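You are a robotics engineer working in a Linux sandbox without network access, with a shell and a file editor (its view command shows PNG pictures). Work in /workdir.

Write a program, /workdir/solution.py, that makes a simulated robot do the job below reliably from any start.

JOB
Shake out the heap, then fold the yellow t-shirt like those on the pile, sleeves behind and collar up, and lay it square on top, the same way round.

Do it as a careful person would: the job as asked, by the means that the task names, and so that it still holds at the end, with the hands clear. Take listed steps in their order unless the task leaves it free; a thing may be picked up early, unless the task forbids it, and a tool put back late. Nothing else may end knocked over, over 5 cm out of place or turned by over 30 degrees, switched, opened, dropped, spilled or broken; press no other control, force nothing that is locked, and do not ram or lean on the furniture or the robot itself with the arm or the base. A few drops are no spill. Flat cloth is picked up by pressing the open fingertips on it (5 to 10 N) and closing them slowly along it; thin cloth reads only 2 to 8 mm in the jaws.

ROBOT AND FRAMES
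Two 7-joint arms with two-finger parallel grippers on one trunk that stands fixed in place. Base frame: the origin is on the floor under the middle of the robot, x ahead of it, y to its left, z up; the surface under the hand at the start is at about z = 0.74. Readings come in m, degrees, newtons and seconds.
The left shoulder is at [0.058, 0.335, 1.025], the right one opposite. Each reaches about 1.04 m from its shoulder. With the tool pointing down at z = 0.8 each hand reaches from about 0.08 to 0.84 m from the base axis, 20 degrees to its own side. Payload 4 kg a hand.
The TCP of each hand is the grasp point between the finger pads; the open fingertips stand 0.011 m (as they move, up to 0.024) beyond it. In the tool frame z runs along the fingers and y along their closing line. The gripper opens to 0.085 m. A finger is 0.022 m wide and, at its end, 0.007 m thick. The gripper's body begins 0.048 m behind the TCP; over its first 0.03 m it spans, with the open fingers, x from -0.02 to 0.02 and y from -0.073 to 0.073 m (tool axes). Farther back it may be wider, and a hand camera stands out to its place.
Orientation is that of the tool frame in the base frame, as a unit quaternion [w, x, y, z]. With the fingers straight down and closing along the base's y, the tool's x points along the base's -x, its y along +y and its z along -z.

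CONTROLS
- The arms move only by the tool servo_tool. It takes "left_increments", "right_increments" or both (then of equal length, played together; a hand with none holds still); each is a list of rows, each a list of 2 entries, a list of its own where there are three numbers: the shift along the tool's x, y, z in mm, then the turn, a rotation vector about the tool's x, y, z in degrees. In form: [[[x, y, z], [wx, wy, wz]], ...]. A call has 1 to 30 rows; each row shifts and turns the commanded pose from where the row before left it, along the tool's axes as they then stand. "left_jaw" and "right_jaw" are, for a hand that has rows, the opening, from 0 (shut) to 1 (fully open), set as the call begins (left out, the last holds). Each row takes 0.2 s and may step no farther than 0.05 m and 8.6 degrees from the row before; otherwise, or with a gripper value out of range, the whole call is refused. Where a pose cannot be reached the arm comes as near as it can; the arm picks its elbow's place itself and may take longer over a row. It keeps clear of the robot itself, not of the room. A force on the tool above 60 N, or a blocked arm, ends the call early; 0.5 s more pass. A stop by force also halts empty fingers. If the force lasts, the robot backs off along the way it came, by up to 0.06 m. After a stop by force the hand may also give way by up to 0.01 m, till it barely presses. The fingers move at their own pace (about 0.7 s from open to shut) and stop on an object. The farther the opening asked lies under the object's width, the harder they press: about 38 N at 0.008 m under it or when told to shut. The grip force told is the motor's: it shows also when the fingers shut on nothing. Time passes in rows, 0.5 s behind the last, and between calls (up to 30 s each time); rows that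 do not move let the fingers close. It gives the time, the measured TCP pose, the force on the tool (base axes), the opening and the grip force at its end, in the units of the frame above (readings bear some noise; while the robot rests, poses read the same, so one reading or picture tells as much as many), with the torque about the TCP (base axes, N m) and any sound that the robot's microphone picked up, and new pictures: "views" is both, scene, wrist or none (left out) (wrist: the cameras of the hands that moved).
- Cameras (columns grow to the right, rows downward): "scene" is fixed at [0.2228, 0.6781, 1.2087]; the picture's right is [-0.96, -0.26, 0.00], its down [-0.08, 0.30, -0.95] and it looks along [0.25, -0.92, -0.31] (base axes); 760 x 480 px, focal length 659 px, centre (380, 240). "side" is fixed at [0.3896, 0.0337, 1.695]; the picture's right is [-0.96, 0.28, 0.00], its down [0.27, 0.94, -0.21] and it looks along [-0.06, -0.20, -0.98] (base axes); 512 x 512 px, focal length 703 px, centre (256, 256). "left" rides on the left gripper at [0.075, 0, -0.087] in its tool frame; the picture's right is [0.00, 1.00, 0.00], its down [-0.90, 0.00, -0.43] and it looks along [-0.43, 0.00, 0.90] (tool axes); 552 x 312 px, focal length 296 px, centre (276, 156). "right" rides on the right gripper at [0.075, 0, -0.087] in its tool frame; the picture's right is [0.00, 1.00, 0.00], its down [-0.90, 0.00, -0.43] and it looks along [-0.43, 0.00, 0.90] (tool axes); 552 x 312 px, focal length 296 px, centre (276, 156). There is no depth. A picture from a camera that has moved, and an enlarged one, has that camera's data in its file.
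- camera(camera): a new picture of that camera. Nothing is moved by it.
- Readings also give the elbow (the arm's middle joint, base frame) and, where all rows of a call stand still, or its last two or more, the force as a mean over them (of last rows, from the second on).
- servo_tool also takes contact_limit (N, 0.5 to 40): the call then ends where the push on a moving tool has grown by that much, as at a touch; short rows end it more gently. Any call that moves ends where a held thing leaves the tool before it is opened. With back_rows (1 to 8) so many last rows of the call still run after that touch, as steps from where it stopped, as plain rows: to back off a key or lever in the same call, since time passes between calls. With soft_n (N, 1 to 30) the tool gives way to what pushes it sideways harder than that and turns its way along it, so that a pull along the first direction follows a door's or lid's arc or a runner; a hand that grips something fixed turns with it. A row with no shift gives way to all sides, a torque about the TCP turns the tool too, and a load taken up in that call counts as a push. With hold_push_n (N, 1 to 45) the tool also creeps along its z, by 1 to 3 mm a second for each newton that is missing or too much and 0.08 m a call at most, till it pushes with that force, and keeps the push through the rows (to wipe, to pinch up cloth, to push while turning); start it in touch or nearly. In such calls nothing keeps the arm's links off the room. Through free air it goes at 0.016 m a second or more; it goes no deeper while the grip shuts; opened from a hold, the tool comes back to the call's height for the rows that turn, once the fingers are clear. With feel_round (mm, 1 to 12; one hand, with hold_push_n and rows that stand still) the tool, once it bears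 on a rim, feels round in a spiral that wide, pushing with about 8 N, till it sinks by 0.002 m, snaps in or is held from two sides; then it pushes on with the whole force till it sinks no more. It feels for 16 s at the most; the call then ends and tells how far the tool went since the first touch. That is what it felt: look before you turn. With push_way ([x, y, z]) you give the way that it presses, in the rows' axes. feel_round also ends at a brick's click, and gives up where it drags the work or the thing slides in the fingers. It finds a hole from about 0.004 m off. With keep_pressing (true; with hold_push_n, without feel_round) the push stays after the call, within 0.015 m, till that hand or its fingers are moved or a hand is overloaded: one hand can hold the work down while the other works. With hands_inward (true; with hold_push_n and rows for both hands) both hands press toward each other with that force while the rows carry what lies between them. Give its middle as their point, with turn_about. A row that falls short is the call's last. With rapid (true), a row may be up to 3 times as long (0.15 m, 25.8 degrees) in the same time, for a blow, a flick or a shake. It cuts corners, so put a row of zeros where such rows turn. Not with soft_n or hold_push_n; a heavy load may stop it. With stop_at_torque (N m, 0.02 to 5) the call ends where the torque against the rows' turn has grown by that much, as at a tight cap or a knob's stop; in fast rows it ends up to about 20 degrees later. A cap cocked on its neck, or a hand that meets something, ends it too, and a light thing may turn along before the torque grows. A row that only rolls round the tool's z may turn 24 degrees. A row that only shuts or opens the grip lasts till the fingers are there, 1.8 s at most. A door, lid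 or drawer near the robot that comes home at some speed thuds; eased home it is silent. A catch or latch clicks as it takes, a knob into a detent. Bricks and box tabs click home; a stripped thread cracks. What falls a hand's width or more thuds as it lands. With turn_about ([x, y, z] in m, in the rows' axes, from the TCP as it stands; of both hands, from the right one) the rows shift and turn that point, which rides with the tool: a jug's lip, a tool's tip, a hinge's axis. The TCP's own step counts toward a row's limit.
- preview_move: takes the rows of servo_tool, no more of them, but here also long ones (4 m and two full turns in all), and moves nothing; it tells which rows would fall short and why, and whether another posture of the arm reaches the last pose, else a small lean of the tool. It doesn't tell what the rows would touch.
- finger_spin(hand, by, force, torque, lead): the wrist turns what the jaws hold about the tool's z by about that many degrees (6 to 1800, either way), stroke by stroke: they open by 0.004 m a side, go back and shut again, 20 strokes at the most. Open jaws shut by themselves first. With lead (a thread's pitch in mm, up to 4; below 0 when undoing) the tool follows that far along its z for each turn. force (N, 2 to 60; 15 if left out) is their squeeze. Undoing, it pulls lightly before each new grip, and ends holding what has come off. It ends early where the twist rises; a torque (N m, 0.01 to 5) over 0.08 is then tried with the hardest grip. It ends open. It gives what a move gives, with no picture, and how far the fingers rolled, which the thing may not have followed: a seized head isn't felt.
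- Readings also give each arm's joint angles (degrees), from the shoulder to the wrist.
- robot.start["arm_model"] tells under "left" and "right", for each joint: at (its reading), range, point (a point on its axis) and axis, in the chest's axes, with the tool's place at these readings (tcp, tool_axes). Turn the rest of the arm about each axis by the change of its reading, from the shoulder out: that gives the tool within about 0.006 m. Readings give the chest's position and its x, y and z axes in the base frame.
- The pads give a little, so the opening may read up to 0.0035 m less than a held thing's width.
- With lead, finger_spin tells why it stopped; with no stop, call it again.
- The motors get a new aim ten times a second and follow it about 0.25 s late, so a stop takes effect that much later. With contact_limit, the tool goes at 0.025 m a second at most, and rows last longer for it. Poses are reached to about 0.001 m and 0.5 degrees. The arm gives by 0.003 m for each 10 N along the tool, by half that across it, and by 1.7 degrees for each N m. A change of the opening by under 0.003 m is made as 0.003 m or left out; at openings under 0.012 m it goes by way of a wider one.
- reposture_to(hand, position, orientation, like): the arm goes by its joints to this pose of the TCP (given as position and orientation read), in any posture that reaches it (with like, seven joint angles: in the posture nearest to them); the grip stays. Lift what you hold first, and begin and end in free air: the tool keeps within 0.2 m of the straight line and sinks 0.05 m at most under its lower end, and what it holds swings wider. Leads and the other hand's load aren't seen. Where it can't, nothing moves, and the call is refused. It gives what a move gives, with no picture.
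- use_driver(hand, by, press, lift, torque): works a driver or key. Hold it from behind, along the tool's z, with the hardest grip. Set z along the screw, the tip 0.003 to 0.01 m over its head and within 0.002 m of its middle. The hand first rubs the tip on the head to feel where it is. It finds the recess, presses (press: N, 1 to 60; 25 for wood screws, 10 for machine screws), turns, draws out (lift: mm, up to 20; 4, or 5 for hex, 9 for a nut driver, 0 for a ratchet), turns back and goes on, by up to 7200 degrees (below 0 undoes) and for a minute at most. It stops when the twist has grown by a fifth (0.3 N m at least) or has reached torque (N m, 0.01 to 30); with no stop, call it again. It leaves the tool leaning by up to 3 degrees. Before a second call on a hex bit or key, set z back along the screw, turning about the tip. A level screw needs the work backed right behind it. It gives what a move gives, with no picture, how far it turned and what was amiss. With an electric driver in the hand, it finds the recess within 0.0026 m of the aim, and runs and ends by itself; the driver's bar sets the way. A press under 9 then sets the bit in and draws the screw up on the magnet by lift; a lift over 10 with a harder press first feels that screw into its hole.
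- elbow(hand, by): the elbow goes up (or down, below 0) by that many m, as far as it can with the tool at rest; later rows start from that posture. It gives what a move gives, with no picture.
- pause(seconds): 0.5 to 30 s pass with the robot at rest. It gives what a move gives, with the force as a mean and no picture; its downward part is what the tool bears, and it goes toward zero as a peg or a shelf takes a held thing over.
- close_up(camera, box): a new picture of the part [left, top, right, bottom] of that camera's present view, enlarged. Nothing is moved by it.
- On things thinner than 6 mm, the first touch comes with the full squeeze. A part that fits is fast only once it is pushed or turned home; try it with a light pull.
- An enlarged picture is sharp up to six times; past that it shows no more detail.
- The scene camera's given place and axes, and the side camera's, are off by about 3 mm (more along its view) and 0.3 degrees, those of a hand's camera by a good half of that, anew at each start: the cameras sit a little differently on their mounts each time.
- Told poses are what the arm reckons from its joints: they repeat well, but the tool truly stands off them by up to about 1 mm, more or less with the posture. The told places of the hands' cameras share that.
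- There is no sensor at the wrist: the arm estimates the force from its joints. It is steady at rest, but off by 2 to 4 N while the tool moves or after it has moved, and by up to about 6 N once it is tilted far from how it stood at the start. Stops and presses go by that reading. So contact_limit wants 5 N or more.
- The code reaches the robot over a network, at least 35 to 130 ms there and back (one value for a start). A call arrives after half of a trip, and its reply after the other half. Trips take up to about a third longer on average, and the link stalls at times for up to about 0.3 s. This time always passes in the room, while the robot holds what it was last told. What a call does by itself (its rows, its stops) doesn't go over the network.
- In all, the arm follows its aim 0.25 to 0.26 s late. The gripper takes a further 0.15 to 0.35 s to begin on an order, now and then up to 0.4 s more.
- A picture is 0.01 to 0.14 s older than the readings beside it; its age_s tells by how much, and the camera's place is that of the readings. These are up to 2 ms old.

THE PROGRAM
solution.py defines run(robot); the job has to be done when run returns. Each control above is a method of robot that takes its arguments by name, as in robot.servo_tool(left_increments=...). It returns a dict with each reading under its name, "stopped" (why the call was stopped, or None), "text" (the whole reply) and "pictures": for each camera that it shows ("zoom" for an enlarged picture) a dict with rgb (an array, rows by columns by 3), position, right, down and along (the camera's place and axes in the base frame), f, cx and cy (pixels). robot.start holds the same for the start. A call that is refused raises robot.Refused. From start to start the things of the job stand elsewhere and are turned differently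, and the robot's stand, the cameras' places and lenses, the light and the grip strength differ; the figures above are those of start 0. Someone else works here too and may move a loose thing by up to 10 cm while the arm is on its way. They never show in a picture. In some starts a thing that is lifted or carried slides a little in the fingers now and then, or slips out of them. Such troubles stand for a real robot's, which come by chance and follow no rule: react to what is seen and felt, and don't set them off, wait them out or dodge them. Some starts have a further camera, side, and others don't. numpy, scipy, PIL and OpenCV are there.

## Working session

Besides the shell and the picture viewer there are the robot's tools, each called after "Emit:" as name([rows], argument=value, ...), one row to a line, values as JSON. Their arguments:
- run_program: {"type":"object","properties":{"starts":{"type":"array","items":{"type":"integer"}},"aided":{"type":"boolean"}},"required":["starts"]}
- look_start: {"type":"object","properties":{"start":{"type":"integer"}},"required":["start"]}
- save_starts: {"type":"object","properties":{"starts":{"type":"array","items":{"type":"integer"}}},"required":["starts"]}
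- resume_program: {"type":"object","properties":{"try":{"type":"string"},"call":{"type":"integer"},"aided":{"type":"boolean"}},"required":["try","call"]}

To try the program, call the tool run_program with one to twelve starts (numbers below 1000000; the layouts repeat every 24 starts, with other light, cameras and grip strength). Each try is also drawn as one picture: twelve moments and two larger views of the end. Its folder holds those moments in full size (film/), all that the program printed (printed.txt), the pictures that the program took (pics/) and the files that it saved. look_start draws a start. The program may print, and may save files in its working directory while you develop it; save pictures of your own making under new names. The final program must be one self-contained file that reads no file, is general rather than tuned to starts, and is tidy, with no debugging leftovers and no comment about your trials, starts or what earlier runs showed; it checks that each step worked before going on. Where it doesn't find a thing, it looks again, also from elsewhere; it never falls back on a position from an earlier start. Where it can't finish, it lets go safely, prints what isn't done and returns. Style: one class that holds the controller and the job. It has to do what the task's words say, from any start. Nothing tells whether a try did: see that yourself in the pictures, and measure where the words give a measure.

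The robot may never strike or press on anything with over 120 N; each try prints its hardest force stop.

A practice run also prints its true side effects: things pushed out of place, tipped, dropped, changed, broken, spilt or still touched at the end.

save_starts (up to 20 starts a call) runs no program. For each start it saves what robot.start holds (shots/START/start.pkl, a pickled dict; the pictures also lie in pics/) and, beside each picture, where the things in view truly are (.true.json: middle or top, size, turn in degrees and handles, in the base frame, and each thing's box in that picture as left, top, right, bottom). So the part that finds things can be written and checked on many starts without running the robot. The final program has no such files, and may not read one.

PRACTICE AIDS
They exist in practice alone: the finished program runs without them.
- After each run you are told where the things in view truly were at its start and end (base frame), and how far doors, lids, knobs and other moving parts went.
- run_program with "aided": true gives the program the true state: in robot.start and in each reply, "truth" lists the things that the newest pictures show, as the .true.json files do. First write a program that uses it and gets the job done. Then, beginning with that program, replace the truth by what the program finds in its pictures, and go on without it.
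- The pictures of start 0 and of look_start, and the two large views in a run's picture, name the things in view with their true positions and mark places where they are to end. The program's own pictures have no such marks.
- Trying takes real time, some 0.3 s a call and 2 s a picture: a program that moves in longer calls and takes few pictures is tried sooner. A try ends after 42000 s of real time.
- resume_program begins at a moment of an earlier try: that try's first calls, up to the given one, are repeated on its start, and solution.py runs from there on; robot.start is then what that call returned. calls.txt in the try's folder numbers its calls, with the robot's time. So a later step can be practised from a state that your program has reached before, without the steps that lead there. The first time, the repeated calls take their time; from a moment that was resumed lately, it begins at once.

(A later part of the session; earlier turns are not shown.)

```bash
cd /workdir && ls && wc -l src/*.py && cat mk.sh && cat src/a_head.py src/b_motion.py
```

```text
__pycache__
base.py
exp1.py
exp2.py
exp3.py
exp4.py
g1.py
gen.py
kin.py
m.py
mk.sh
mk_mock.py
mk_run.sh
mm.py
mock.py
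mont.py
off.py
ortho.py
pics
runs
shots
solution.py
src
src_v1
src_v2
src_v3
st.py
start0
t1.py
t10.py
t11.py
t2.py
t3.py
t4.py
t5.py
t6.py
t7.py
t8.py
t9.py
v
  194 src/a_head.py
  289 src/b_motion.py
  250 src/c_vision.py
  301 src/d_job.py
   13 src/x_exp.py
   10 src/y_final.py
   13 src/y_gen.py
    3 src/y_run.py
  105 src/z_dev.py
 1178 total
cd /workdir; cat src/a_head.py src/b_motion.py src/c_vision.py src/d_job.py src/z_dev.py ${1:-src/y_run.py} > solution.py; python3 -m py_compile solution.py; date
"""Shake out a heaped t-shirt, fold it like the ones on the pile and lay it on top."""
import contextlib
import itertools
from typing import NamedTuple

import cv2
import numpy as np
from scipy import ndimage, optimize
from scipy.spatial.transform import Rotation

LEFT, RIGHT = HANDS = ("left", "right")
OTHER = {LEFT: RIGHT, RIGHT: LEFT}
SIDE = {LEFT: 1.0, RIGHT: -1.0}
SHOULDER = {hand: np.array([0.058, 0.335 * SIDE[hand], 1.025]) for hand in HANDS}
UPPER_ARM, FOREARM, HAND_LENGTH = 0.421, 0.314, 0.334
ELBOW_UP = [0, 3, -8, 57, 0, 100, -8]
FINGERS_DOWN = Rotation.from_quat([0, 1, 0, 0])
HAND_BALLS = np.array([     # x, y, z in the tool's axes and radius of balls that enclose the hand and its camera
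    [0, 0, 0.005, 0.018], [0, 0.03, -0.03, 0.025], [0, -0.03, -0.03, 0.025], [0, 0.038, -0.07, 0.028], [0, -0.038, -0.07, 0.028],
    [0, 0, -0.11, 0.045], [0, 0, -0.16, 0.05], [0, 0, -0.21, 0.055], [0, 0, -0.26, 0.055], [0, 0, -0.31, 0.06],
    [0.075, 0.028, -0.1, 0.03], [0.075, -0.028, -0.1, 0.03]])

TABLE_Z = 0.74
TIP = 0.024                 # shut fingertips beyond the TCP
OPEN = 0.085
CELL = 0.002                # cell size of the maps seen from above
MAP = np.stack(np.meshgrid(np.arange(1.06, 0.12, -CELL), np.arange(1.0, -0.9, -CELL), indexing="ij"), -1)

FARTHEST = 0.965            # how far from its shoulder a hand still works on the table
EMPTY = 0.0005              # shut fingers that read less than this hold nothing
PUSH = 7.0                  # force of the fingertips on the cloth in a pinch
SPREAD_BITE = 0.03          # opening of the fingers for a pinch: to shake the shirt out,
SIDE_BITE = 0.026           # ... to fold a side,
HALF_BITE = 0.03            # ... to fold it in half
CREASE_BITE = 0.028         # ... and to carry it by its crease
SIDE_ALLOWANCE = 0.004      # cloth that the roll of a side's crease takes up
UPPER_SHARE = 0.51          # the share of the shirt's length that shows on top when it is folded

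SHIRT_WIDTH, SHIRT_LENGTH, SLEEVE_SPAN = 0.285, 0.385, 0.445
ARMHOLE = 0.09              # from the collar's end of the shirt down to the middle of the armhole


class Setback(Exception):
    """A step did not come off; the shirt has to be looked at anew."""


class GiveUp(Exception):
    """The job cannot be finished."""


def unit(v):
    v = np.asarray(v, float)
    return v / (np.linalg.norm(v) + 1e-12)


def across(v):
    """The plane vector v turned a quarter turn to the left."""
    return np.array([-v[1], v[0]])


def distance(a, b):
    return float(np.linalg.norm(np.asarray(a) - b))


def heading(v):
    return float(np.degrees(np.arctan2(v[1], v[0])))


def bearing(points):
    """How far the line between the two hands' points is turned from lying crosswise before the robot."""
    return heading(-across(points[LEFT] - points[RIGHT])) if len(points) == 2 else 0.0


def reach(hand, point):
    return distance(point, SHOULDER[hand][:2])


def effort(points):
    """How awkward it is for the hands to work at their points: far out, cramped or one behind the other."""
    reaches = np.array([reach(hand, point) for hand, point in points.items()])
    strain = (reaches / 0.8) ** 6 + (0.28 / reaches) ** 4 + 100 * np.maximum(reaches + 0.02 - FARTHEST, 0)
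    return float(strain.sum() + (bearing(points) / 80) ** 2)


def direction(degrees):
    return np.array([np.cos(np.radians(degrees)), np.sin(np.radians(degrees))])


def above(xy, height):
    """The place so high over a point of the table."""
    return np.array([xy[0], xy[1], TABLE_Z + height])


def disc(radius):
    size = 2 * int(round(radius / CELL)) + 1
    return cv2.getStructuringElement(cv2.MORPH_ELLIPSE, (size, size))


def morph(mask, operation, radius):
    return cv2.morphologyEx(mask.astype(np.uint8), operation, disc(radius)) > 0


def blobs(mask, least_area):
    """The connected parts of a map mask, largest first."""
    count, labels, stats, _ = cv2.connectedComponentsWithStats(mask.astype(np.uint8))
    order = sorted(range(1, count), key=lambda i: -stats[i, cv2.CC_STAT_AREA])
    return [labels == i for i in order if stats[i, cv2.CC_STAT_AREA] * CELL ** 2 >= least_area]


def area(mask):
    return float(mask.sum()) * CELL ** 2


def cell_of(xy):
    """Row and column of plane points in the maps."""
    return (MAP[0, 0] - np.asarray(xy)) / CELL


def outline(mask):
    contours, _ = cv2.findContours(mask.astype(np.uint8), cv2.RETR_EXTERNAL, cv2.CHAIN_APPROX_NONE)
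    cells = max(contours, key=len)[:, 0]
    return MAP[cells[:, 1], cells[:, 0]]


def sample(values, places):
    """A map's values at plane points."""
    return ndimage.map_coordinates(values, np.moveaxis(cell_of(places), -1, 0), order=1, mode="nearest")


def tip(mask, way, depth=0.035):
    """The middle of the part of a mask that reaches farthest along a direction."""
    end = mask & (MAP @ way > (MAP[mask] @ way).max() - depth)
    return MAP[max(blobs(end, 0), key=lambda part: (MAP[part] @ way).max())].mean(0)


class Rectangle(NamedTuple):
    """A shirt's place on the table; up points to its collar."""
    middle: np.ndarray
    up: np.ndarray
    length: float
    width: float

    def local(self, points):
        return (points - self.middle) @ self.up, (points - self.middle) @ across(self.up)

    def point(self, along, aside):
        return self.middle + self.up * along + across(self.up) * aside

    def points(self, pairs):
        return self.point(pairs[:, :1], pairs[:, 1:])

    def corners(self):
        return self.points(np.array([(1, 1), (1, -1), (-1, -1), (-1, 1)]) * (self.length / 2, self.width / 2))

    def outside(self, points):
        """How far points lie beyond the edges."""
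        along, aside = self.local(points)
        return np.maximum(abs(along) - self.length / 2, abs(aside) - self.width / 2)


def fit_rectangle(mask, up):
    """The rectangle that the outline of a mask follows; up is roughly the way of its length."""
    points, middle = outline(mask), MAP[mask].mean(0)
    for _ in range(4):
        along, aside = (points - middle) @ up, (points - middle) @ across(up)
        flanks = [(abs(along) < 0.32 * np.ptp(along)) & (aside * sign > 0) for sign in (1, -1)]
        ends = [(abs(aside) < 0.065) & (along * sign > 0.35 * np.ptp(along)) for sign in (1, -1)]
        if min(part.sum() for part in flanks + ends) < 3:
            raise Setback("the outline is no rectangle")
        slants = [np.polyfit(along[side], aside[side], 1)[0] for side in flanks]
        if np.ptp(along) < 0.3:
            slants.append(-np.polyfit(aside[ends[1]], along[ends[1]], 1)[0])
        left, right = np.median(aside[flanks[0]]), np.median(aside[flanks[1]])
        top, bottom = along[ends[0]].max(), np.percentile(along[ends[1]], 25)
        middle = middle + up * (top + bottom) / 2 + across(up) * (left + right) / 2
        up = unit(up + across(up) * np.mean(slants))
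    return Rectangle(middle, up, top - bottom, left - right)


class Folder:
    """The controller of the two arms and the job that they do."""

    def __init__(self, robot):
        self.robot = robot
        self.reading = robot.start
        self.aim = {}
        self.yaw = {hand: 180.0 * SIDE[hand] for hand in HANDS}
        self.holding = set()
        self.twist = {}
        self.chance = np.random.default_rng(0)
        self.spreads_left = 16
        self.near = self.far = self.left_end = self.right_end = self.on_table = None
        self.pile = self.pile_top = self.pile_print = self.work_y = self.flat_place = None
        self.take_measured_poses(HANDS)

    # ------------------------------------------------------------------ moving the arms

    def take_measured_poses(self, hands):
        for hand in hands:
            w, x, y, z = self.reading[hand + "_orientation"]
            self.aim[hand] = (np.array(self.reading[hand + "_position"]), Rotation.from_quat([x, y, z, w]))

    def tips(self, hand):
        """Where the shut fingertips are aimed."""
        position, rotation = self.aim[hand]
        return position + rotation.apply([0, 0, TIP])

    @staticmethod
    def attitude(hand, place, yaw, tilt=(0, 0)):
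        """Fingers down, turned by yaw; their tips lean by the plane vector tilt (degrees), and out or in as far as reach needs."""
        offset = np.asarray(place) - SHOULDER[hand]
        outward, leans = unit(offset[:2]), np.radians(np.arange(-200, 400) * 0.2)
        tilts = np.radians(tilt) + leans[:, None] * outward
        angles = np.linalg.norm(tilts, axis=1)
        wrists = offset - HAND_LENGTH * np.c_[tilts * np.sinc(angles / np.pi)[:, None], -np.cos(angles)]
        span = np.linalg.norm(wrists, axis=1)
        bend = np.arccos(np.clip((span ** 2 + FOREARM ** 2 - UPPER_ARM ** 2) / (2 * span * FOREARM), -1, 1))
        kink = np.arctan2(wrists[:, 2], wrists[:, :2] @ outward) - bend + np.pi / 2 - tilts @ outward
        strain = np.maximum(span - 0.715, 0) + np.maximum(0.27 - span, 0) + 0.1 * np.maximum(kink - np.radians(106), 0)
        x, y = tilts[np.argmin(strain + 1e-4 * abs(leans))]
        return Rotation.from_rotvec([y, -x, 0]) * Rotation.from_euler("z", yaw, degrees=True) * FINGERS_DOWN

    @staticmethod
    def clearance(poses):
        """The gap between the two arms with their hands at these TCP poses."""
        balls = []
        for hand, (position, rotation) in poses.items():
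            wrist = position + rotation.apply([0, 0, TIP - HAND_LENGTH])
            line, span = unit(wrist - SHOULDER[hand]), distance(wrist, SHOULDER[hand])
            ahead = min((UPPER_ARM ** 2 - FOREARM ** 2 + span ** 2) / (2 * span), UPPER_ARM)
            elbow = SHOULDER[hand] + line * ahead + unit([0, 0, 1] - line * line[2]) * np.sqrt(UPPER_ARM ** 2 - ahead ** 2)
            middles = np.r_[position + rotation.apply(HAND_BALLS[:, :3]), np.linspace(wrist, elbow, 6), np.linspace(elbow, SHOULDER[hand], 6)]
            balls.append((middles, np.r_[HAND_BALLS[:, 3], np.full(12, 0.06)]))
        (first, first_radii), (second, second_radii) = balls
        return float((np.linalg.norm(first[:, None] - second, axis=-1) - first_radii[:, None] - second_radii).min())

    def send(self, poses, jaws=None, **options):
        """Play one TCP pose a row for each hand. Returns whether all rows were run."""
        count = len(next(iter(poses.values())))
        for first in range(0, count, 30):
            arguments = dict(options)
            for hand, sequence in poses.items():
                rows = []
                for position, rotation in sequence[first:first + 30]:
                    last_position, last_rotation = self.aim[hand]
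                    back = last_rotation.inv()
                    rows.append([(1000 * back.apply(position - last_position)).tolist(),
                                 (back * rotation).as_rotvec(degrees=True).tolist()])
                    self.aim[hand] = (position, rotation)
                arguments[hand + "_increments"] = rows
                if jaws and hand in jaws:
                    arguments[hand + "_jaw"] = float(jaws[hand] / OPEN)
            self.reading = self.robot.servo_tool(**arguments)
            astray = max(distance(self.reading[hand + "_position"], self.aim[hand][0]) for hand in poses)
            fell_short = any("out of reach" in key for key in self.reading)
            if self.reading["stopped"] or fell_short or astray > 0.02 or "hold_push_n" in options:
                self.take_measured_poses(poses)
            if self.reading["stopped"] or astray > 0.02:
                return False
        return True

    def stand(self, hands, rows, jaws=None, **options):
        return self.send({hand: [self.aim[hand]] * rows for hand in hands}, jaws, **options)

    def travel(self, routes, step=0.04, jaws=None, **options):
        """Move the fingertips together through their stations, each (place, yaw or None[, tilt])."""
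        rapid = step > 0.045
        most_turn, most_shift = (np.radians(16.0), 0.145) if rapid else (np.radians(8.5), 0.049)
        poses, yaws = {hand: [self.aim[hand]] for hand in routes}, dict(self.yaw)
        for stations in zip(*routes.values()):
            legs = {}
            for hand, (place, yaw, *tilt) in zip(routes, stations):
                position, rotation = poses[hand][-1]
                start = position + rotation.apply([0, 0, TIP])
                yaw = yaws[hand] if yaw is None else yaw
                deviation = (rotation * self.attitude(hand, start, yaws[hand]).inv()).as_rotvec()
                legs[hand] = (start, np.asarray(place, float), yaws[hand], yaw, np.array(tilt[0] if tilt else (0, 0)), deviation)
                yaws[hand] = yaw
            count = max(1, *(int(np.ceil(distance(leg[0], leg[1]) / step - 1e-6)) for leg in legs.values()))
            while True:
                rows = {hand: [self.pose_on_leg(hand, leg, (i + 1) / count) for i in range(count)] for hand, leg in legs.items()}
                pairs = [pair for hand in routes for pair in zip(poses[hand][-1:] + rows[hand], rows[hand])]
                if all((a[1].inv() * b[1]).magnitude() <= most_turn and distance(a[0], b[0]) <= most_shift for a, b in pairs):
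                    break
                count += 1
                if count > 90:
                    raise Setback("a hand cannot be led that way")
            for hand in routes:
                poses[hand] += rows[hand]
        least = min(self.clearance(self.aim) - 0.002, 0.0)
        if any(self.clearance({**self.aim, **dict(zip(poses, row))}) < least for row in zip(*poses.values())):
            raise Setback("the arms would meet")
        self.yaw = yaws
        if rapid:
            options["rapid"] = True
        return self.send({hand: sequence[1:] for hand, sequence in poses.items()}, jaws, **options)

    def pose_on_leg(self, hand, leg, share):
        start, end, first_yaw, last_yaw, tilt, deviation = leg
        place = start + (end - start) * share
        rotation = self.attitude(hand, place, first_yaw + (last_yaw - first_yaw) * share, tilt * share)
        rotation = Rotation.from_rotvec(deviation * (1 - share)) * rotation
        return place - rotation.apply([0, 0, TIP]), rotation

    def withdraw(self, shift=0.0):
        """Raise the empty hands high over the table, elbows up and wrists in the middle of their range."""
        for hand in HANDS:
            position, rotation = self.aim[hand]
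            if position[2] < TABLE_Z + 0.15:
                self.send({hand: [(position + [0, 0, rise], rotation) for rise in (0.04, 0.08, 0.12)]}, {hand: OPEN})
        for hand in sorted(HANDS, key=lambda hand: -SIDE[hand] * self.aim[hand][0][1]):
            place = np.array([0.434, 0.28 * SIDE[hand] + shift, 1.31])
            if distance(self.tips(hand), place) < 0.005:
                continue
            self.yaw[hand] = 180.0 * SIDE[hand]
            rotation = self.attitude(hand, place, self.yaw[hand], (35, 0))
            x, y, z, w = rotation.as_quat()
            self.reading = self.robot.reposture_to(hand=hand, position=(place - rotation.apply([0, 0, TIP])).tolist(),
                                                   orientation=[w, x, y, z], like=ELBOW_UP)
            self.take_measured_poses([hand])

    @staticmethod
    def park_pose(hand, y):
        """Where a hand waits while the other works about this far to the side."""
        return np.array([0.36, SIDE[hand] * np.clip(0.5 + SIDE[hand] * y, 0.33, 0.75), 1.06]), 160.0 * SIDE[hand]

    # ------------------------------------------------------------------ handling cloth

    def is_empty(self, hand):
        return self.reading[hand + "_width"] < EMPTY

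    def check_hold(self):
        if any(self.is_empty(hand) for hand in self.holding):
            raise Setback("the cloth is not in the fingers")

    def stations(self, points, height, twist, tilts=None):
        """A station for each hand over its point. A pair turns with the line between its points and splays when close."""
        result = {}
        for hand, point in points.items():
            yaw, tilt = bearing(points) + twist[hand], np.array((tilts or {}).get(hand, (0, 0)), float)
            if len(points) == 2:
                inward, free = points[OTHER[hand]] - point, direction(yaw)
                splay = np.clip((0.23 - np.linalg.norm(inward)) * 160, 0, 16) * (unit(inward) @ free)
                tilt += free * np.sign(splay) * max(abs(splay) - max(np.sign(splay) * tilt @ free, 0), 0)
            result[hand] = (above(point, height[hand] if isinstance(height, dict) else height), yaw, tilt)
        return result

    def lead(self, course, step=0.04):
        """Move the hands through a course of (points, height[, tilts])."""
        stations = [self.stations(points, height, self.twist, *tilts) for points, height, *tilts in course]
        arrived = self.travel({hand: [each[hand] for each in stations] for hand in stations[0]}, step)
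        self.check_hold()
        if not arrived:
            raise Setback("a move was cut short")

    @staticmethod
    def level_stance(hand, point, closing):
        """A closing direction near the given one, and a tilt, that reach a point with both fingertips level."""
        changes, leans = (grid.ravel() for grid in np.meshgrid(np.arange(-90, 91, 10), np.arange(-60, 61, 3), indexing="ij"))
        free = direction(heading(closing) + changes + 90)
        fingers = np.c_[(free * np.sin(np.radians(leans))).T, -np.cos(np.radians(leans))]
        span = np.linalg.norm(above(point, 0) - SHOULDER[hand] - HAND_LENGTH * fingers, axis=1)
        costs = np.where((span > 0.27) & (span < 0.713), abs(changes) + abs(leans) + leans ** 2 / 60, np.inf)
        best = np.argmin(costs)
        if np.isinf(costs[best]):
            raise Setback("the cloth is out of reach")
        return heading(closing) + changes[best], free[:, best] * leans[best]

    def plan_grips(self, points, closing, goals):
        """Twists and tilts for a pinch that leave the wrists room to go on to the goals, and the arms room beside each other."""
        choices, tilts = {}, {}
        for hand, point in points.items():
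            line, tilts[hand] = self.level_stance(hand, point, closing)

            def strain(twist):
                return max(abs(twist + bearing(at) - 178 * SIDE[hand] - heading(at[hand] - SHOULDER[hand][:2])) for at in (points, goals))

            twists = sorted((line - 90 - bearing(points) + 180 * k for k in range(-4, 5)), key=strain)
            if strain(twists[0]) > 160 or reach(hand, goals[hand]) > FARTHEST:
                raise Setback("a hand cannot get from the cloth to its goal")
            choices[hand] = twists[:2 if strain(twists[1]) < 160 else 1]
        if len(points) == 1:
            return {hand: twists[0] for hand, twists in choices.items()}, tilts

        def gap(twist):
            gaps = []
            for at, height, tilt in ((points, 0.0, tilts), (points, 0.15, tilts), (goals, 0.05, None)):
                turns = {hand: (place, self.attitude(hand, place, *rest)) for hand, (place, *rest) in self.stations(at, height, twist, tilt).items()}
                gaps.append(self.clearance({hand: (place - turn.apply([0, 0, TIP]), turn) for hand, (place, turn) in turns.items()}))
            return min(*gaps, 0.03)

        twist = max((dict(zip(choices, pair)) for pair in itertools.product(*choices.values())), key=gap)
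        if gap(twist) < 0.006:
            raise Setback("the arms would meet")
        return twist, tilts

    def share_out(self, points, closing, goals):
        """Which hand takes which of one or two points to its goal, as (points, goals) by hand; None if the arms cannot."""
        options = [(dict(zip(hands, points)), dict(zip(hands, goals))) for hands in itertools.permutations(HANDS, len(points))]
        for option in sorted(options, key=lambda option: sum(map(effort, option))):
            if max(abs(bearing(at)) for at in option) < 110:
                with contextlib.suppress(Setback):
                    self.plan_grips(option[0], closing, option[1])
                    return option
        return None

    def nudge(self, shifts, jaws=None):
        """Shift the fingertips by one offset a row from where they are, turning the hands only as far as reach needs."""
        poses = {}
        for hand, rows in shifts.items():
            start, rotation = self.tips(hand), self.aim[hand][1]
            fingers = rotation.apply([0, 0, 1])
            tilt = unit(fingers[:2]) * np.degrees(np.arccos(min(-fingers[2], 1)))
            relative = self.attitude(hand, start, 0, tilt).inv() * rotation
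            turns = [self.attitude(hand, start + shift, 0, tilt) * relative for shift in rows]
            poses[hand] = [(start + shift - turn.apply([0, 0, TIP]), turn) for shift, turn in zip(rows, turns)]
        self.send(poses, jaws)

    def pinch(self, points, closing, goals, bite, inside, height=0.004):
        """Press each hand's open fingertips on the cloth at its point and shut them along a plane vector.

        A hand that stays empty tries again a little nearer to the point inside. Returns the points that are held.
        """
        self.twist, tilts = self.plan_grips(points, closing, goals)
        routes = {hand: [station] for hand, station in self.stations(points, height + 0.14, self.twist, tilts).items()}
        for hand in set(HANDS) - set(points):
            routes[hand] = [self.park_pose(hand, points[OTHER[hand]][1])]
        if not self.travel(routes, 0.1, dict.fromkeys(points, bite)):
            raise Setback("a hand does not get to the cloth")
        self.lead([(points, height + rise, tilts) for rise in (0.03, 0.01, 0.0)])
        points, empty = dict(points), list(points)
        for attempt in range(3):
            if attempt:
                steps = {hand: 0.011 * unit(inside - points[hand]) for hand in empty}
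                points.update({hand: points[hand] + step for hand, step in steps.items()})
                self.nudge({hand: [np.r_[step * share, rise] for share, rise in ((0, 0.02), (0, 0.03), (1, 0.03), (1, 0.02), (1, 0.01), (1, 0.004))]
                            for hand, step in steps.items()}, dict.fromkeys(empty, bite))
            self.stand(empty, 3, hold_push_n=PUSH)
            self.stand(empty, 2, dict.fromkeys(empty, 0.0), hold_push_n=PUSH)
            empty = [hand for hand in empty if self.is_empty(hand)]
            if not empty:
                break
        self.holding = set(points)
        self.check_hold()
        return points

    def let_go(self, stroke=(0, 0), opening=0.018):
        """Open the fingers, stroke the pinched bit flat along a plane vector and rise."""
        hands = sorted(self.holding)
        self.holding = set()
        if hands:
            self.stand(hands, 2, dict.fromkeys(hands, opening))
            shifts = [np.r_[stroke, 0] * share for share in (1 / 3, 2 / 3, 1) if np.any(stroke)]
            self.nudge(dict.fromkeys(hands, shifts + [np.r_[stroke, rise] for rise in (0.02, 0.055, 0.09)]))

    def put_down(self):
        """Lay whatever is still in the fingers on the free part of the table, let go and withdraw."""
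        hands = [hand for hand in sorted(self.holding) if not self.is_empty(hand)]
        places = {hand: self.tips(hand) for hand in hands}
        if hands and max(place[2] for place in places.values()) > TABLE_Z + 0.04:
            shift = np.array([self.near + 0.22, self.work_y]) - np.mean(list(places.values()), axis=0)[:2]
            with contextlib.suppress(Setback):
                for hand in self.holding.difference(hands):
                    self.travel({hand: [(self.tips(hand) + [0, 0, 0.08], None), self.park_pose(hand, self.work_y)]}, 0.1, {hand: OPEN})
            with contextlib.suppress(Setback):
                self.travel({hand: [(np.r_[place[:2], max(place[2], TABLE_Z + 0.45)], None), (above(place[:2] + shift + [0.08, 0], 0.45), None),
                                    (above(place[:2] + shift - [0.08, 0], 0.03), None)] for hand, place in places.items()})
        self.let_go(opening=0.04)
        self.withdraw()

    def shake(self, depth=0.11, times=2):
        strokes = {hand: [(self.aim[hand][0] - [0, 0, depth], self.aim[hand][1]), self.aim[hand]] * times
                   for hand in sorted(self.holding)}
        self.send(strokes, rapid=True)
        self.check_hold()

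    def stretch(self, most, slack=0.012):
        """Draw the two hands apart until the cloth between them is taut. Returns the span to hold it with."""
        left, right = self.tips(LEFT), self.tips(RIGHT)
        way = unit(left - right) * max(most - distance(left, right), 0.004) / 2
        taut = not self.travel({LEFT: [(left + way, None)], RIGHT: [(right - way, None)]}, 0.005, contact_limit=5.0)
        self.check_hold()
        return distance(self.tips(LEFT), self.tips(RIGHT)) - slack * taut
```

```bash
cd /workdir && cat src/c_vision.py
```

```text
    # ------------------------------------------------------------------ seeing

    @staticmethod
    def from_above(picture, z):
        """A hand camera's picture as a map of the plane at height z, and where that map is valid."""
        offset = np.dstack([MAP, np.full(MAP.shape[:2], z)]) - picture["position"]
        depth = np.maximum(offset @ picture["along"], 1e-3)
        u, v = offset @ picture["right"] / depth, offset @ picture["down"] / depth
        column, row = picture["cx"] + picture["f"] * u - 0.5, picture["cy"] + picture["f"] * v - 0.5
        rows, columns = picture["rgb"].shape[:2]
        seen = (column >= 0) & (column <= columns - 1) & (row >= 0) & (row <= rows - 1)
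        seen &= ~((v > 0.135) & (abs(u) > 0.32) & (abs(u) < 0.48 + 1.45 * (v - 0.135)))
        pixels_per_cell = CELL * picture["f"] / (picture["position"][2] - z)
        smooth = cv2.GaussianBlur(picture["rgb"], (0, 0), 0.35 * pixels_per_cell)
        return cv2.remap(smooth, column.astype(np.float32), row.astype(np.float32), cv2.INTER_LINEAR), seen

    def classify(self, picture, z=TABLE_Z + 0.004):
        """Maps of the wood, the yellow cloth and the blue and white of the print."""
        image, seen = self.from_above(picture, z)
        log = np.log(cv2.GaussianBlur(image.astype(np.float32), (0, 0), 0.6) + 2)
        warm, yellowness, light = log[..., 0] - log[..., 1], log[..., 1] - log[..., 2], log[..., 1]
        cloth = seen & (yellowness > 0.6) & (light > np.log(30))
        if area(cloth) < 0.002:
            raise Setback("no cloth in view")
        around = seen & morph(cloth, cv2.MORPH_DILATE, 0.08) & ~morph(cloth, cv2.MORPH_DILATE, 0.02) & (yellowness > 0.08)
        if area(around) < 0.002:
            raise Setback("no table in view")
        wood_warm, wood_yellowness, wood_light = (np.median(channel[around]) for channel in (warm, yellowness, light))
        warm, yellowness, light = warm - wood_warm, yellowness - wood_yellowness, light - wood_light
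        maps = {
            "yellow": (yellowness > 0.55 * np.median(yellowness[cloth])) & (light > -1.3),
            "blue": (warm < -0.3) & (yellowness < 0),
            "white": (light > 0.42) & (warm < -0.04) & (yellowness < 0.2),
            "wood": (abs(warm) < 0.085) & (yellowness > -0.12) & (yellowness < 0.25),
        }
        return {"seen": seen, "image": image, "light": light, **{name: mask & seen for name, mask in maps.items()}}

    def picture_from(self, hand, station):
        """A picture by one hand's camera, with the other hand out of the way."""
        routes = {hand: [station], OTHER[hand]: [self.park_pose(OTHER[hand], station[0][1])]}
        for _ in range(2):
            with contextlib.suppress(Setback):
                if self.travel(routes, 0.11, dict.fromkeys(HANDS, OPEN)):
                    self.stand([hand], 1, views="wrist")
                    return self.reading["pictures"][hand]
            self.withdraw()
        raise Setback("a camera does not get to its place")

    def enlarge(self, hand, picture, points, z):
        """A close-up of the part of a picture in which these points of the plane at height z lie."""
        offset = np.c_[points, np.full(len(points), z)] - picture["position"]
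        pixels = picture["f"] * np.c_[offset @ picture["right"], offset @ picture["down"]] / (offset @ picture["along"])[:, None]
        pixels += [picture["cx"], picture["cy"]]
        full = np.array(picture["rgb"].shape[1::-1])
        size = full * np.clip(((np.ptp(pixels, axis=0) + 16) / full).max(), 0.3, 1)
        corner = np.clip((pixels.min(0) + pixels.max(0) - size) / 2, 0, full - size)
        box = [int(value) for value in (*corner, *(corner + size))]
        return self.robot.close_up(camera=hand, box=box)["pictures"]["zoom"]

    def survey(self):
        """Find the table and the pile, and choose the places for shaking out and folding."""
        for shift in (0.0, -0.15, 0.15):
            self.withdraw(shift)
            self.stand(HANDS, 1, dict.fromkeys(HANDS, OPEN), views="wrist")
            pictures = [self.reading["pictures"][hand] for hand in HANDS]
            with contextlib.suppress(Setback):
                self.find_table([self.classify(picture) for picture in pictures])
                self.find_pile(pictures)
                self.choose_places()
                return
        raise GiveUp("the table with the pile of folded shirts is not to be seen")

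    def find_table(self, views):
        x, y = MAP[..., 0], MAP[..., 1]
        seen = views[0]["seen"] | views[1]["seen"]
        yellow = views[0]["yellow"] | views[1]["yellow"]
        top = views[0]["wood"] | views[1]["wood"] | yellow
        known = seen & (top | ~morph(yellow, cv2.MORPH_DILATE, 0.06))
        row, column = np.median(np.argwhere(morph(yellow, cv2.MORPH_OPEN, 0.01)), axis=0).astype(int)

        def extent(window, axis, middle):
            share = (top & window).sum(axis) / np.maximum((known & window).sum(axis), 1)
            gaps = np.flatnonzero(ndimage.median_filter(share, 5) < 0.5)
            return gaps[gaps < middle].max(initial=0), gaps[gaps > middle].min(initial=len(share) - 1)

        self.far, self.near = x[extent(abs(y - y[row, column]) < 0.4, 1, row), 0]
        self.left_end, self.right_end = y[0, extent((x > self.near + 0.02) & (x < self.near + 0.28), 0, column)]
        self.on_table = (x > self.near) & (x < self.far) & (y > self.right_end) & (y < self.left_end)

    def find_sun(self, pictures, z):
        """The round white spot of the print on the pile, as a point of the plane at height z."""
        best, best_score = None, 0.15
        for view in (self.classify(picture, z) for picture in pictures):
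            board = ~view["wood"] & ~view["yellow"] & ~view["white"] & view["seen"] & (view["light"] < 0.1)
            for spot in blobs(morph(view["white"] & self.on_table, cv2.MORPH_OPEN, 0.008), 0.0008):
                middle = MAP[spot].mean(0)
                around = np.linalg.norm(MAP - middle, axis=-1)
                radius = np.sqrt(area(spot) / np.pi)
                roundness = spot[around < radius].mean()
                cloth = (view["yellow"] | view["blue"])[(around > radius + 0.008) & (around < 0.06)].mean()
                score = roundness ** 4 * cloth ** 2 * min(4 * board[(around > 0.1) & (around < 0.14)].mean(), 1)
                if score > best_score:
                    best, best_score = middle, score
        if best is None:
            raise Setback("no print shows on the pile")
        return best

    def find_print(self, picture, z):
        """The print on top of the pile: its sun, the way from the waves up to the sun, and the waves' area."""
        sun = self.find_sun([picture], z)
        view = self.classify(picture, z)
        waves = morph(view["blue"], cv2.MORPH_OPEN, 0.008) & (np.linalg.norm(MAP - sun, axis=-1) < 0.058)
        if area(waves) < 0.0005:
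            raise Setback("no print shows on the pile")
        return sun, unit(sun - MAP[waves].mean(0)), area(waves)

    def picture_over(self, point, hand=None):
        """A picture straight down on a point."""
        hand = hand or (LEFT if point[1] > 0.1 else RIGHT)
        return self.picture_from(hand, (np.array([point[0] - 0.04, point[1], 1.15]), 180.0 * SIDE[hand], (22, 0)))

    def find_pile(self, overviews):
        """Find the pile in pictures of the whole table, and its height from two nearer ones."""
        z = TABLE_Z + 0.04
        rough = self.find_sun(overviews, z)
        hand = LEFT if rough[1] > 0.1 else RIGHT
        aside = np.array([0, 0.16 if rough[1] < SHOULDER[hand][1] else -0.16])
        pictures = [self.picture_over(point, hand) for point in (rough + aside, rough)]
        suns = [self.find_sun([picture], z) for picture in pictures]
        slopes = [(sun - picture["position"][:2]) / (z - picture["position"][2]) for sun, picture in zip(suns, pictures)]
        parallax = slopes[0] - slopes[1]
        self.pile_top = z + (suns[1] - suns[0]) @ parallax / (parallax @ parallax)
        self.measure_pile(pictures[1])

    def measure_pile(self, picture):
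        """The pile's place, turn and size, from the outlines of its shirts and of the board under them."""
        self.pile_print = sun, up, _ = self.find_print(picture, self.pile_top)
        view = self.classify(picture, TABLE_Z + 0.008)
        raised = ~view["wood"] & view["seen"] & self.on_table & (np.linalg.norm(MAP - sun - 0.03 * up, axis=-1) < 0.19)
        raised = morph(ndimage.binary_fill_holes(morph(raised, cv2.MORPH_OPEN, 0.002)), cv2.MORPH_OPEN, 0.006)
        parts = blobs(raised & (abs((MAP - sun) @ across(up)) < 0.13), 0.02)
        if not parts:
            raise Setback("the pile has no clear outline")
        board = fit_rectangle(parts[0], up)
        shirts = morph(self.classify(picture, self.pile_top - 0.012)["yellow"], cv2.MORPH_OPEN, 0.004) & (board.outside(MAP) < 0)
        along, aside = board.local(MAP[shirts])
        middle = board.point((along.max() + along.min()) / 2, (aside.max() + aside.min()) / 2)
        if distance(middle, board.middle) > 0.02:
            raise Setback("the pile has no clear outline")
        self.pile = Rectangle((middle + board.middle) / 2, board.up, np.ptp(along) + CELL, np.ptp(aside) + CELL)

    def look_at_pile(self):
        """Measure the pile anew, from straight above if it has been moved."""
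        for _ in range(3):
            before = self.pile.middle
            self.measure_pile(self.picture_over(before))
            if distance(self.pile.middle, before) < 0.04:
                return

    def look(self):
        """See the shirt from above, first in the whole table and then enlarged."""
        for y in (self.work_y, self.left_end - 0.25, self.right_end + 0.25):
            hand = LEFT if y > 0 else RIGHT
            place = np.array([max(self.near + 0.075, 0.32), np.clip(y, SHOULDER[hand][1] - 0.22, SHOULDER[hand][1] + 0.22), 1.32])
            with contextlib.suppress(Setback):
                picture = self.picture_from(hand, (place, 180.0 * SIDE[hand], (30, 0)))
                whole = self.find_shirt(picture)
                return self.find_shirt(self.enlarge(hand, picture, outline(whole["shirt"]), TABLE_Z))
        raise Setback("the shirt is not to be seen on the table")

    def find_shirt(self, picture):
        view = self.classify(picture)
        camera = picture["position"]
        shift = (self.pile.middle - camera[:2]) * (self.pile_top - TABLE_Z) / (camera[2] - self.pile_top)
        pile = (self.pile.outside(MAP) < 0.02) | (self.pile.outside(MAP - shift) < 0.012)
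        room = morph(self.on_table, cv2.MORPH_DILATE, 0.02) & ~pile
        yellow = morph(view["yellow"] & room, cv2.MORPH_OPEN, 0.002)
        inner = morph(self.on_table, cv2.MORPH_ERODE, 0.006) & ~morph(pile, cv2.MORPH_DILATE, 0.016)
        printed = morph((view["blue"] | view["white"]) & inner, cv2.MORPH_OPEN, 0.004) & morph(yellow, cv2.MORPH_CLOSE, 0.07)
        parts = blobs(ndimage.binary_fill_holes(morph(yellow | printed, cv2.MORPH_CLOSE, 0.004)), 0.008)
        if not parts:
            raise Setback("the shirt is not in view")
        return {**view, "shirt": parts[0], "blue": view["blue"] & parts[0], "white": view["white"] & parts[0]}

    def find_hem(self, view, laid):
        """The shirt as a rectangle from its hem up, if a straight edge with two square corners shows.

        The edge has to be stitched, or to lie where the hem is expected when the collar was laid out toward laid.
        """
        rim, cloth = outline(view["shirt"]), MAP[view["shirt"]]
        best, best_seam = None, 0.035
        for up in map(direction, np.arange(0, 360, 3)):
            along, aside = rim @ up, rim @ across(up)
            edge = along < along.min() + 0.016
            if np.ptp(aside[edge]) < 0.75 * SHIRT_WIDTH or edge.sum() * CELL < 0.55 * SHIRT_WIDTH:
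                continue
            depth = cloth @ up - along.min()
            bands = [cloth[abs(depth - at) < CELL] @ across(up) for at in (0.035, 0.06, 0.085)]
            if not all(len(band) and abs(np.ptp(band) - SHIRT_WIDTH) < 0.04 for band in bands):
                continue
            left, right = np.median([band.max() for band in bands]), np.median([band.min() for band in bands])
            edge &= (aside < left - 0.03) & (aside > right + 0.03)
            up_fitted = unit(up - across(up) * np.polyfit(aside[edge], along[edge], 1)[0])
            seam = self.seam_depth(view, rim[edge], up_fitted) + (0.0 if laid is None else 0.08 * (up @ laid) ** 21)
            if seam > best_seam:
                start = up * np.median(along[edge]) + across(up) * (left + right) / 2
                length = ((rim - start) @ up_fitted).max()
                best, best_seam = Rectangle(start + up_fitted * length / 2, up_fitted, length, left - right), seam
        return best

    @staticmethod
    def seam_depth(view, edge, inward):
        """How much darker than its surroundings a line of stitches along an edge is."""
        places = edge[:, None] + np.arange(0.004, 0.031, 0.001)[:, None] * inward
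        profile = np.median(sample(view["light"], places), axis=0)
        return float((np.minimum(profile[:-8], profile[8:]) - profile[4:-4]).max())

    @staticmethod
    def find_corners(shirt):
        """The jutting corners of the outline, each as (point, outward direction, sharpness)."""
        rim = ndimage.gaussian_filter1d(outline(shirt), 1.0, axis=0, mode="wrap")
        before, after = (np.roll(rim, shift, axis=0) - rim for shift in (11, -11))
        outward = -(before + after) / 2
        height = np.linalg.norm(outward, axis=1)
        filled = sample(ndimage.uniform_filter(shirt.astype(float), 17), rim)
        sharpness = height * (filled < 0.45)
        peaks = (sharpness == ndimage.maximum_filter1d(sharpness, 21, mode="wrap")) & (sharpness > 0.008)
        return [(rim[i], unit(outward[i]), sharpness[i]) for i in np.flatnonzero(peaks)]

    @staticmethod
    def follow(frame, before, after, kept):
        """Where a frame on the shirt has gone, judged by the part of its old outline that was left alone."""
        gap = (ndimage.distance_transform_edt(~after) - ndimage.distance_transform_edt(after) + 1) * CELL
        rim = outline(before)
        along, aside = frame.local(rim[kept(*frame.local(rim))])

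        def moved(change):
            return frame._replace(middle=frame.middle + change[:2], up=direction(heading(frame.up) + 300 * change[2]))

        def misfit(change):
            return np.r_[sample(gap, moved(change).point(along[:, None], aside[:, None])), change]

        def slopes(change):
            return np.array([misfit(change + step) - misfit(change - step) for step in 0.001 * np.eye(3)]).T / 0.002

        fit = optimize.least_squares(misfit, np.zeros(3), slopes, loss="soft_l1", f_scale=0.002, x_scale=0.01)
        if np.median(abs(fit.fun)) > 0.005:
            raise Setback("the shirt has lost its shape")
        return moved(fit.x)
```

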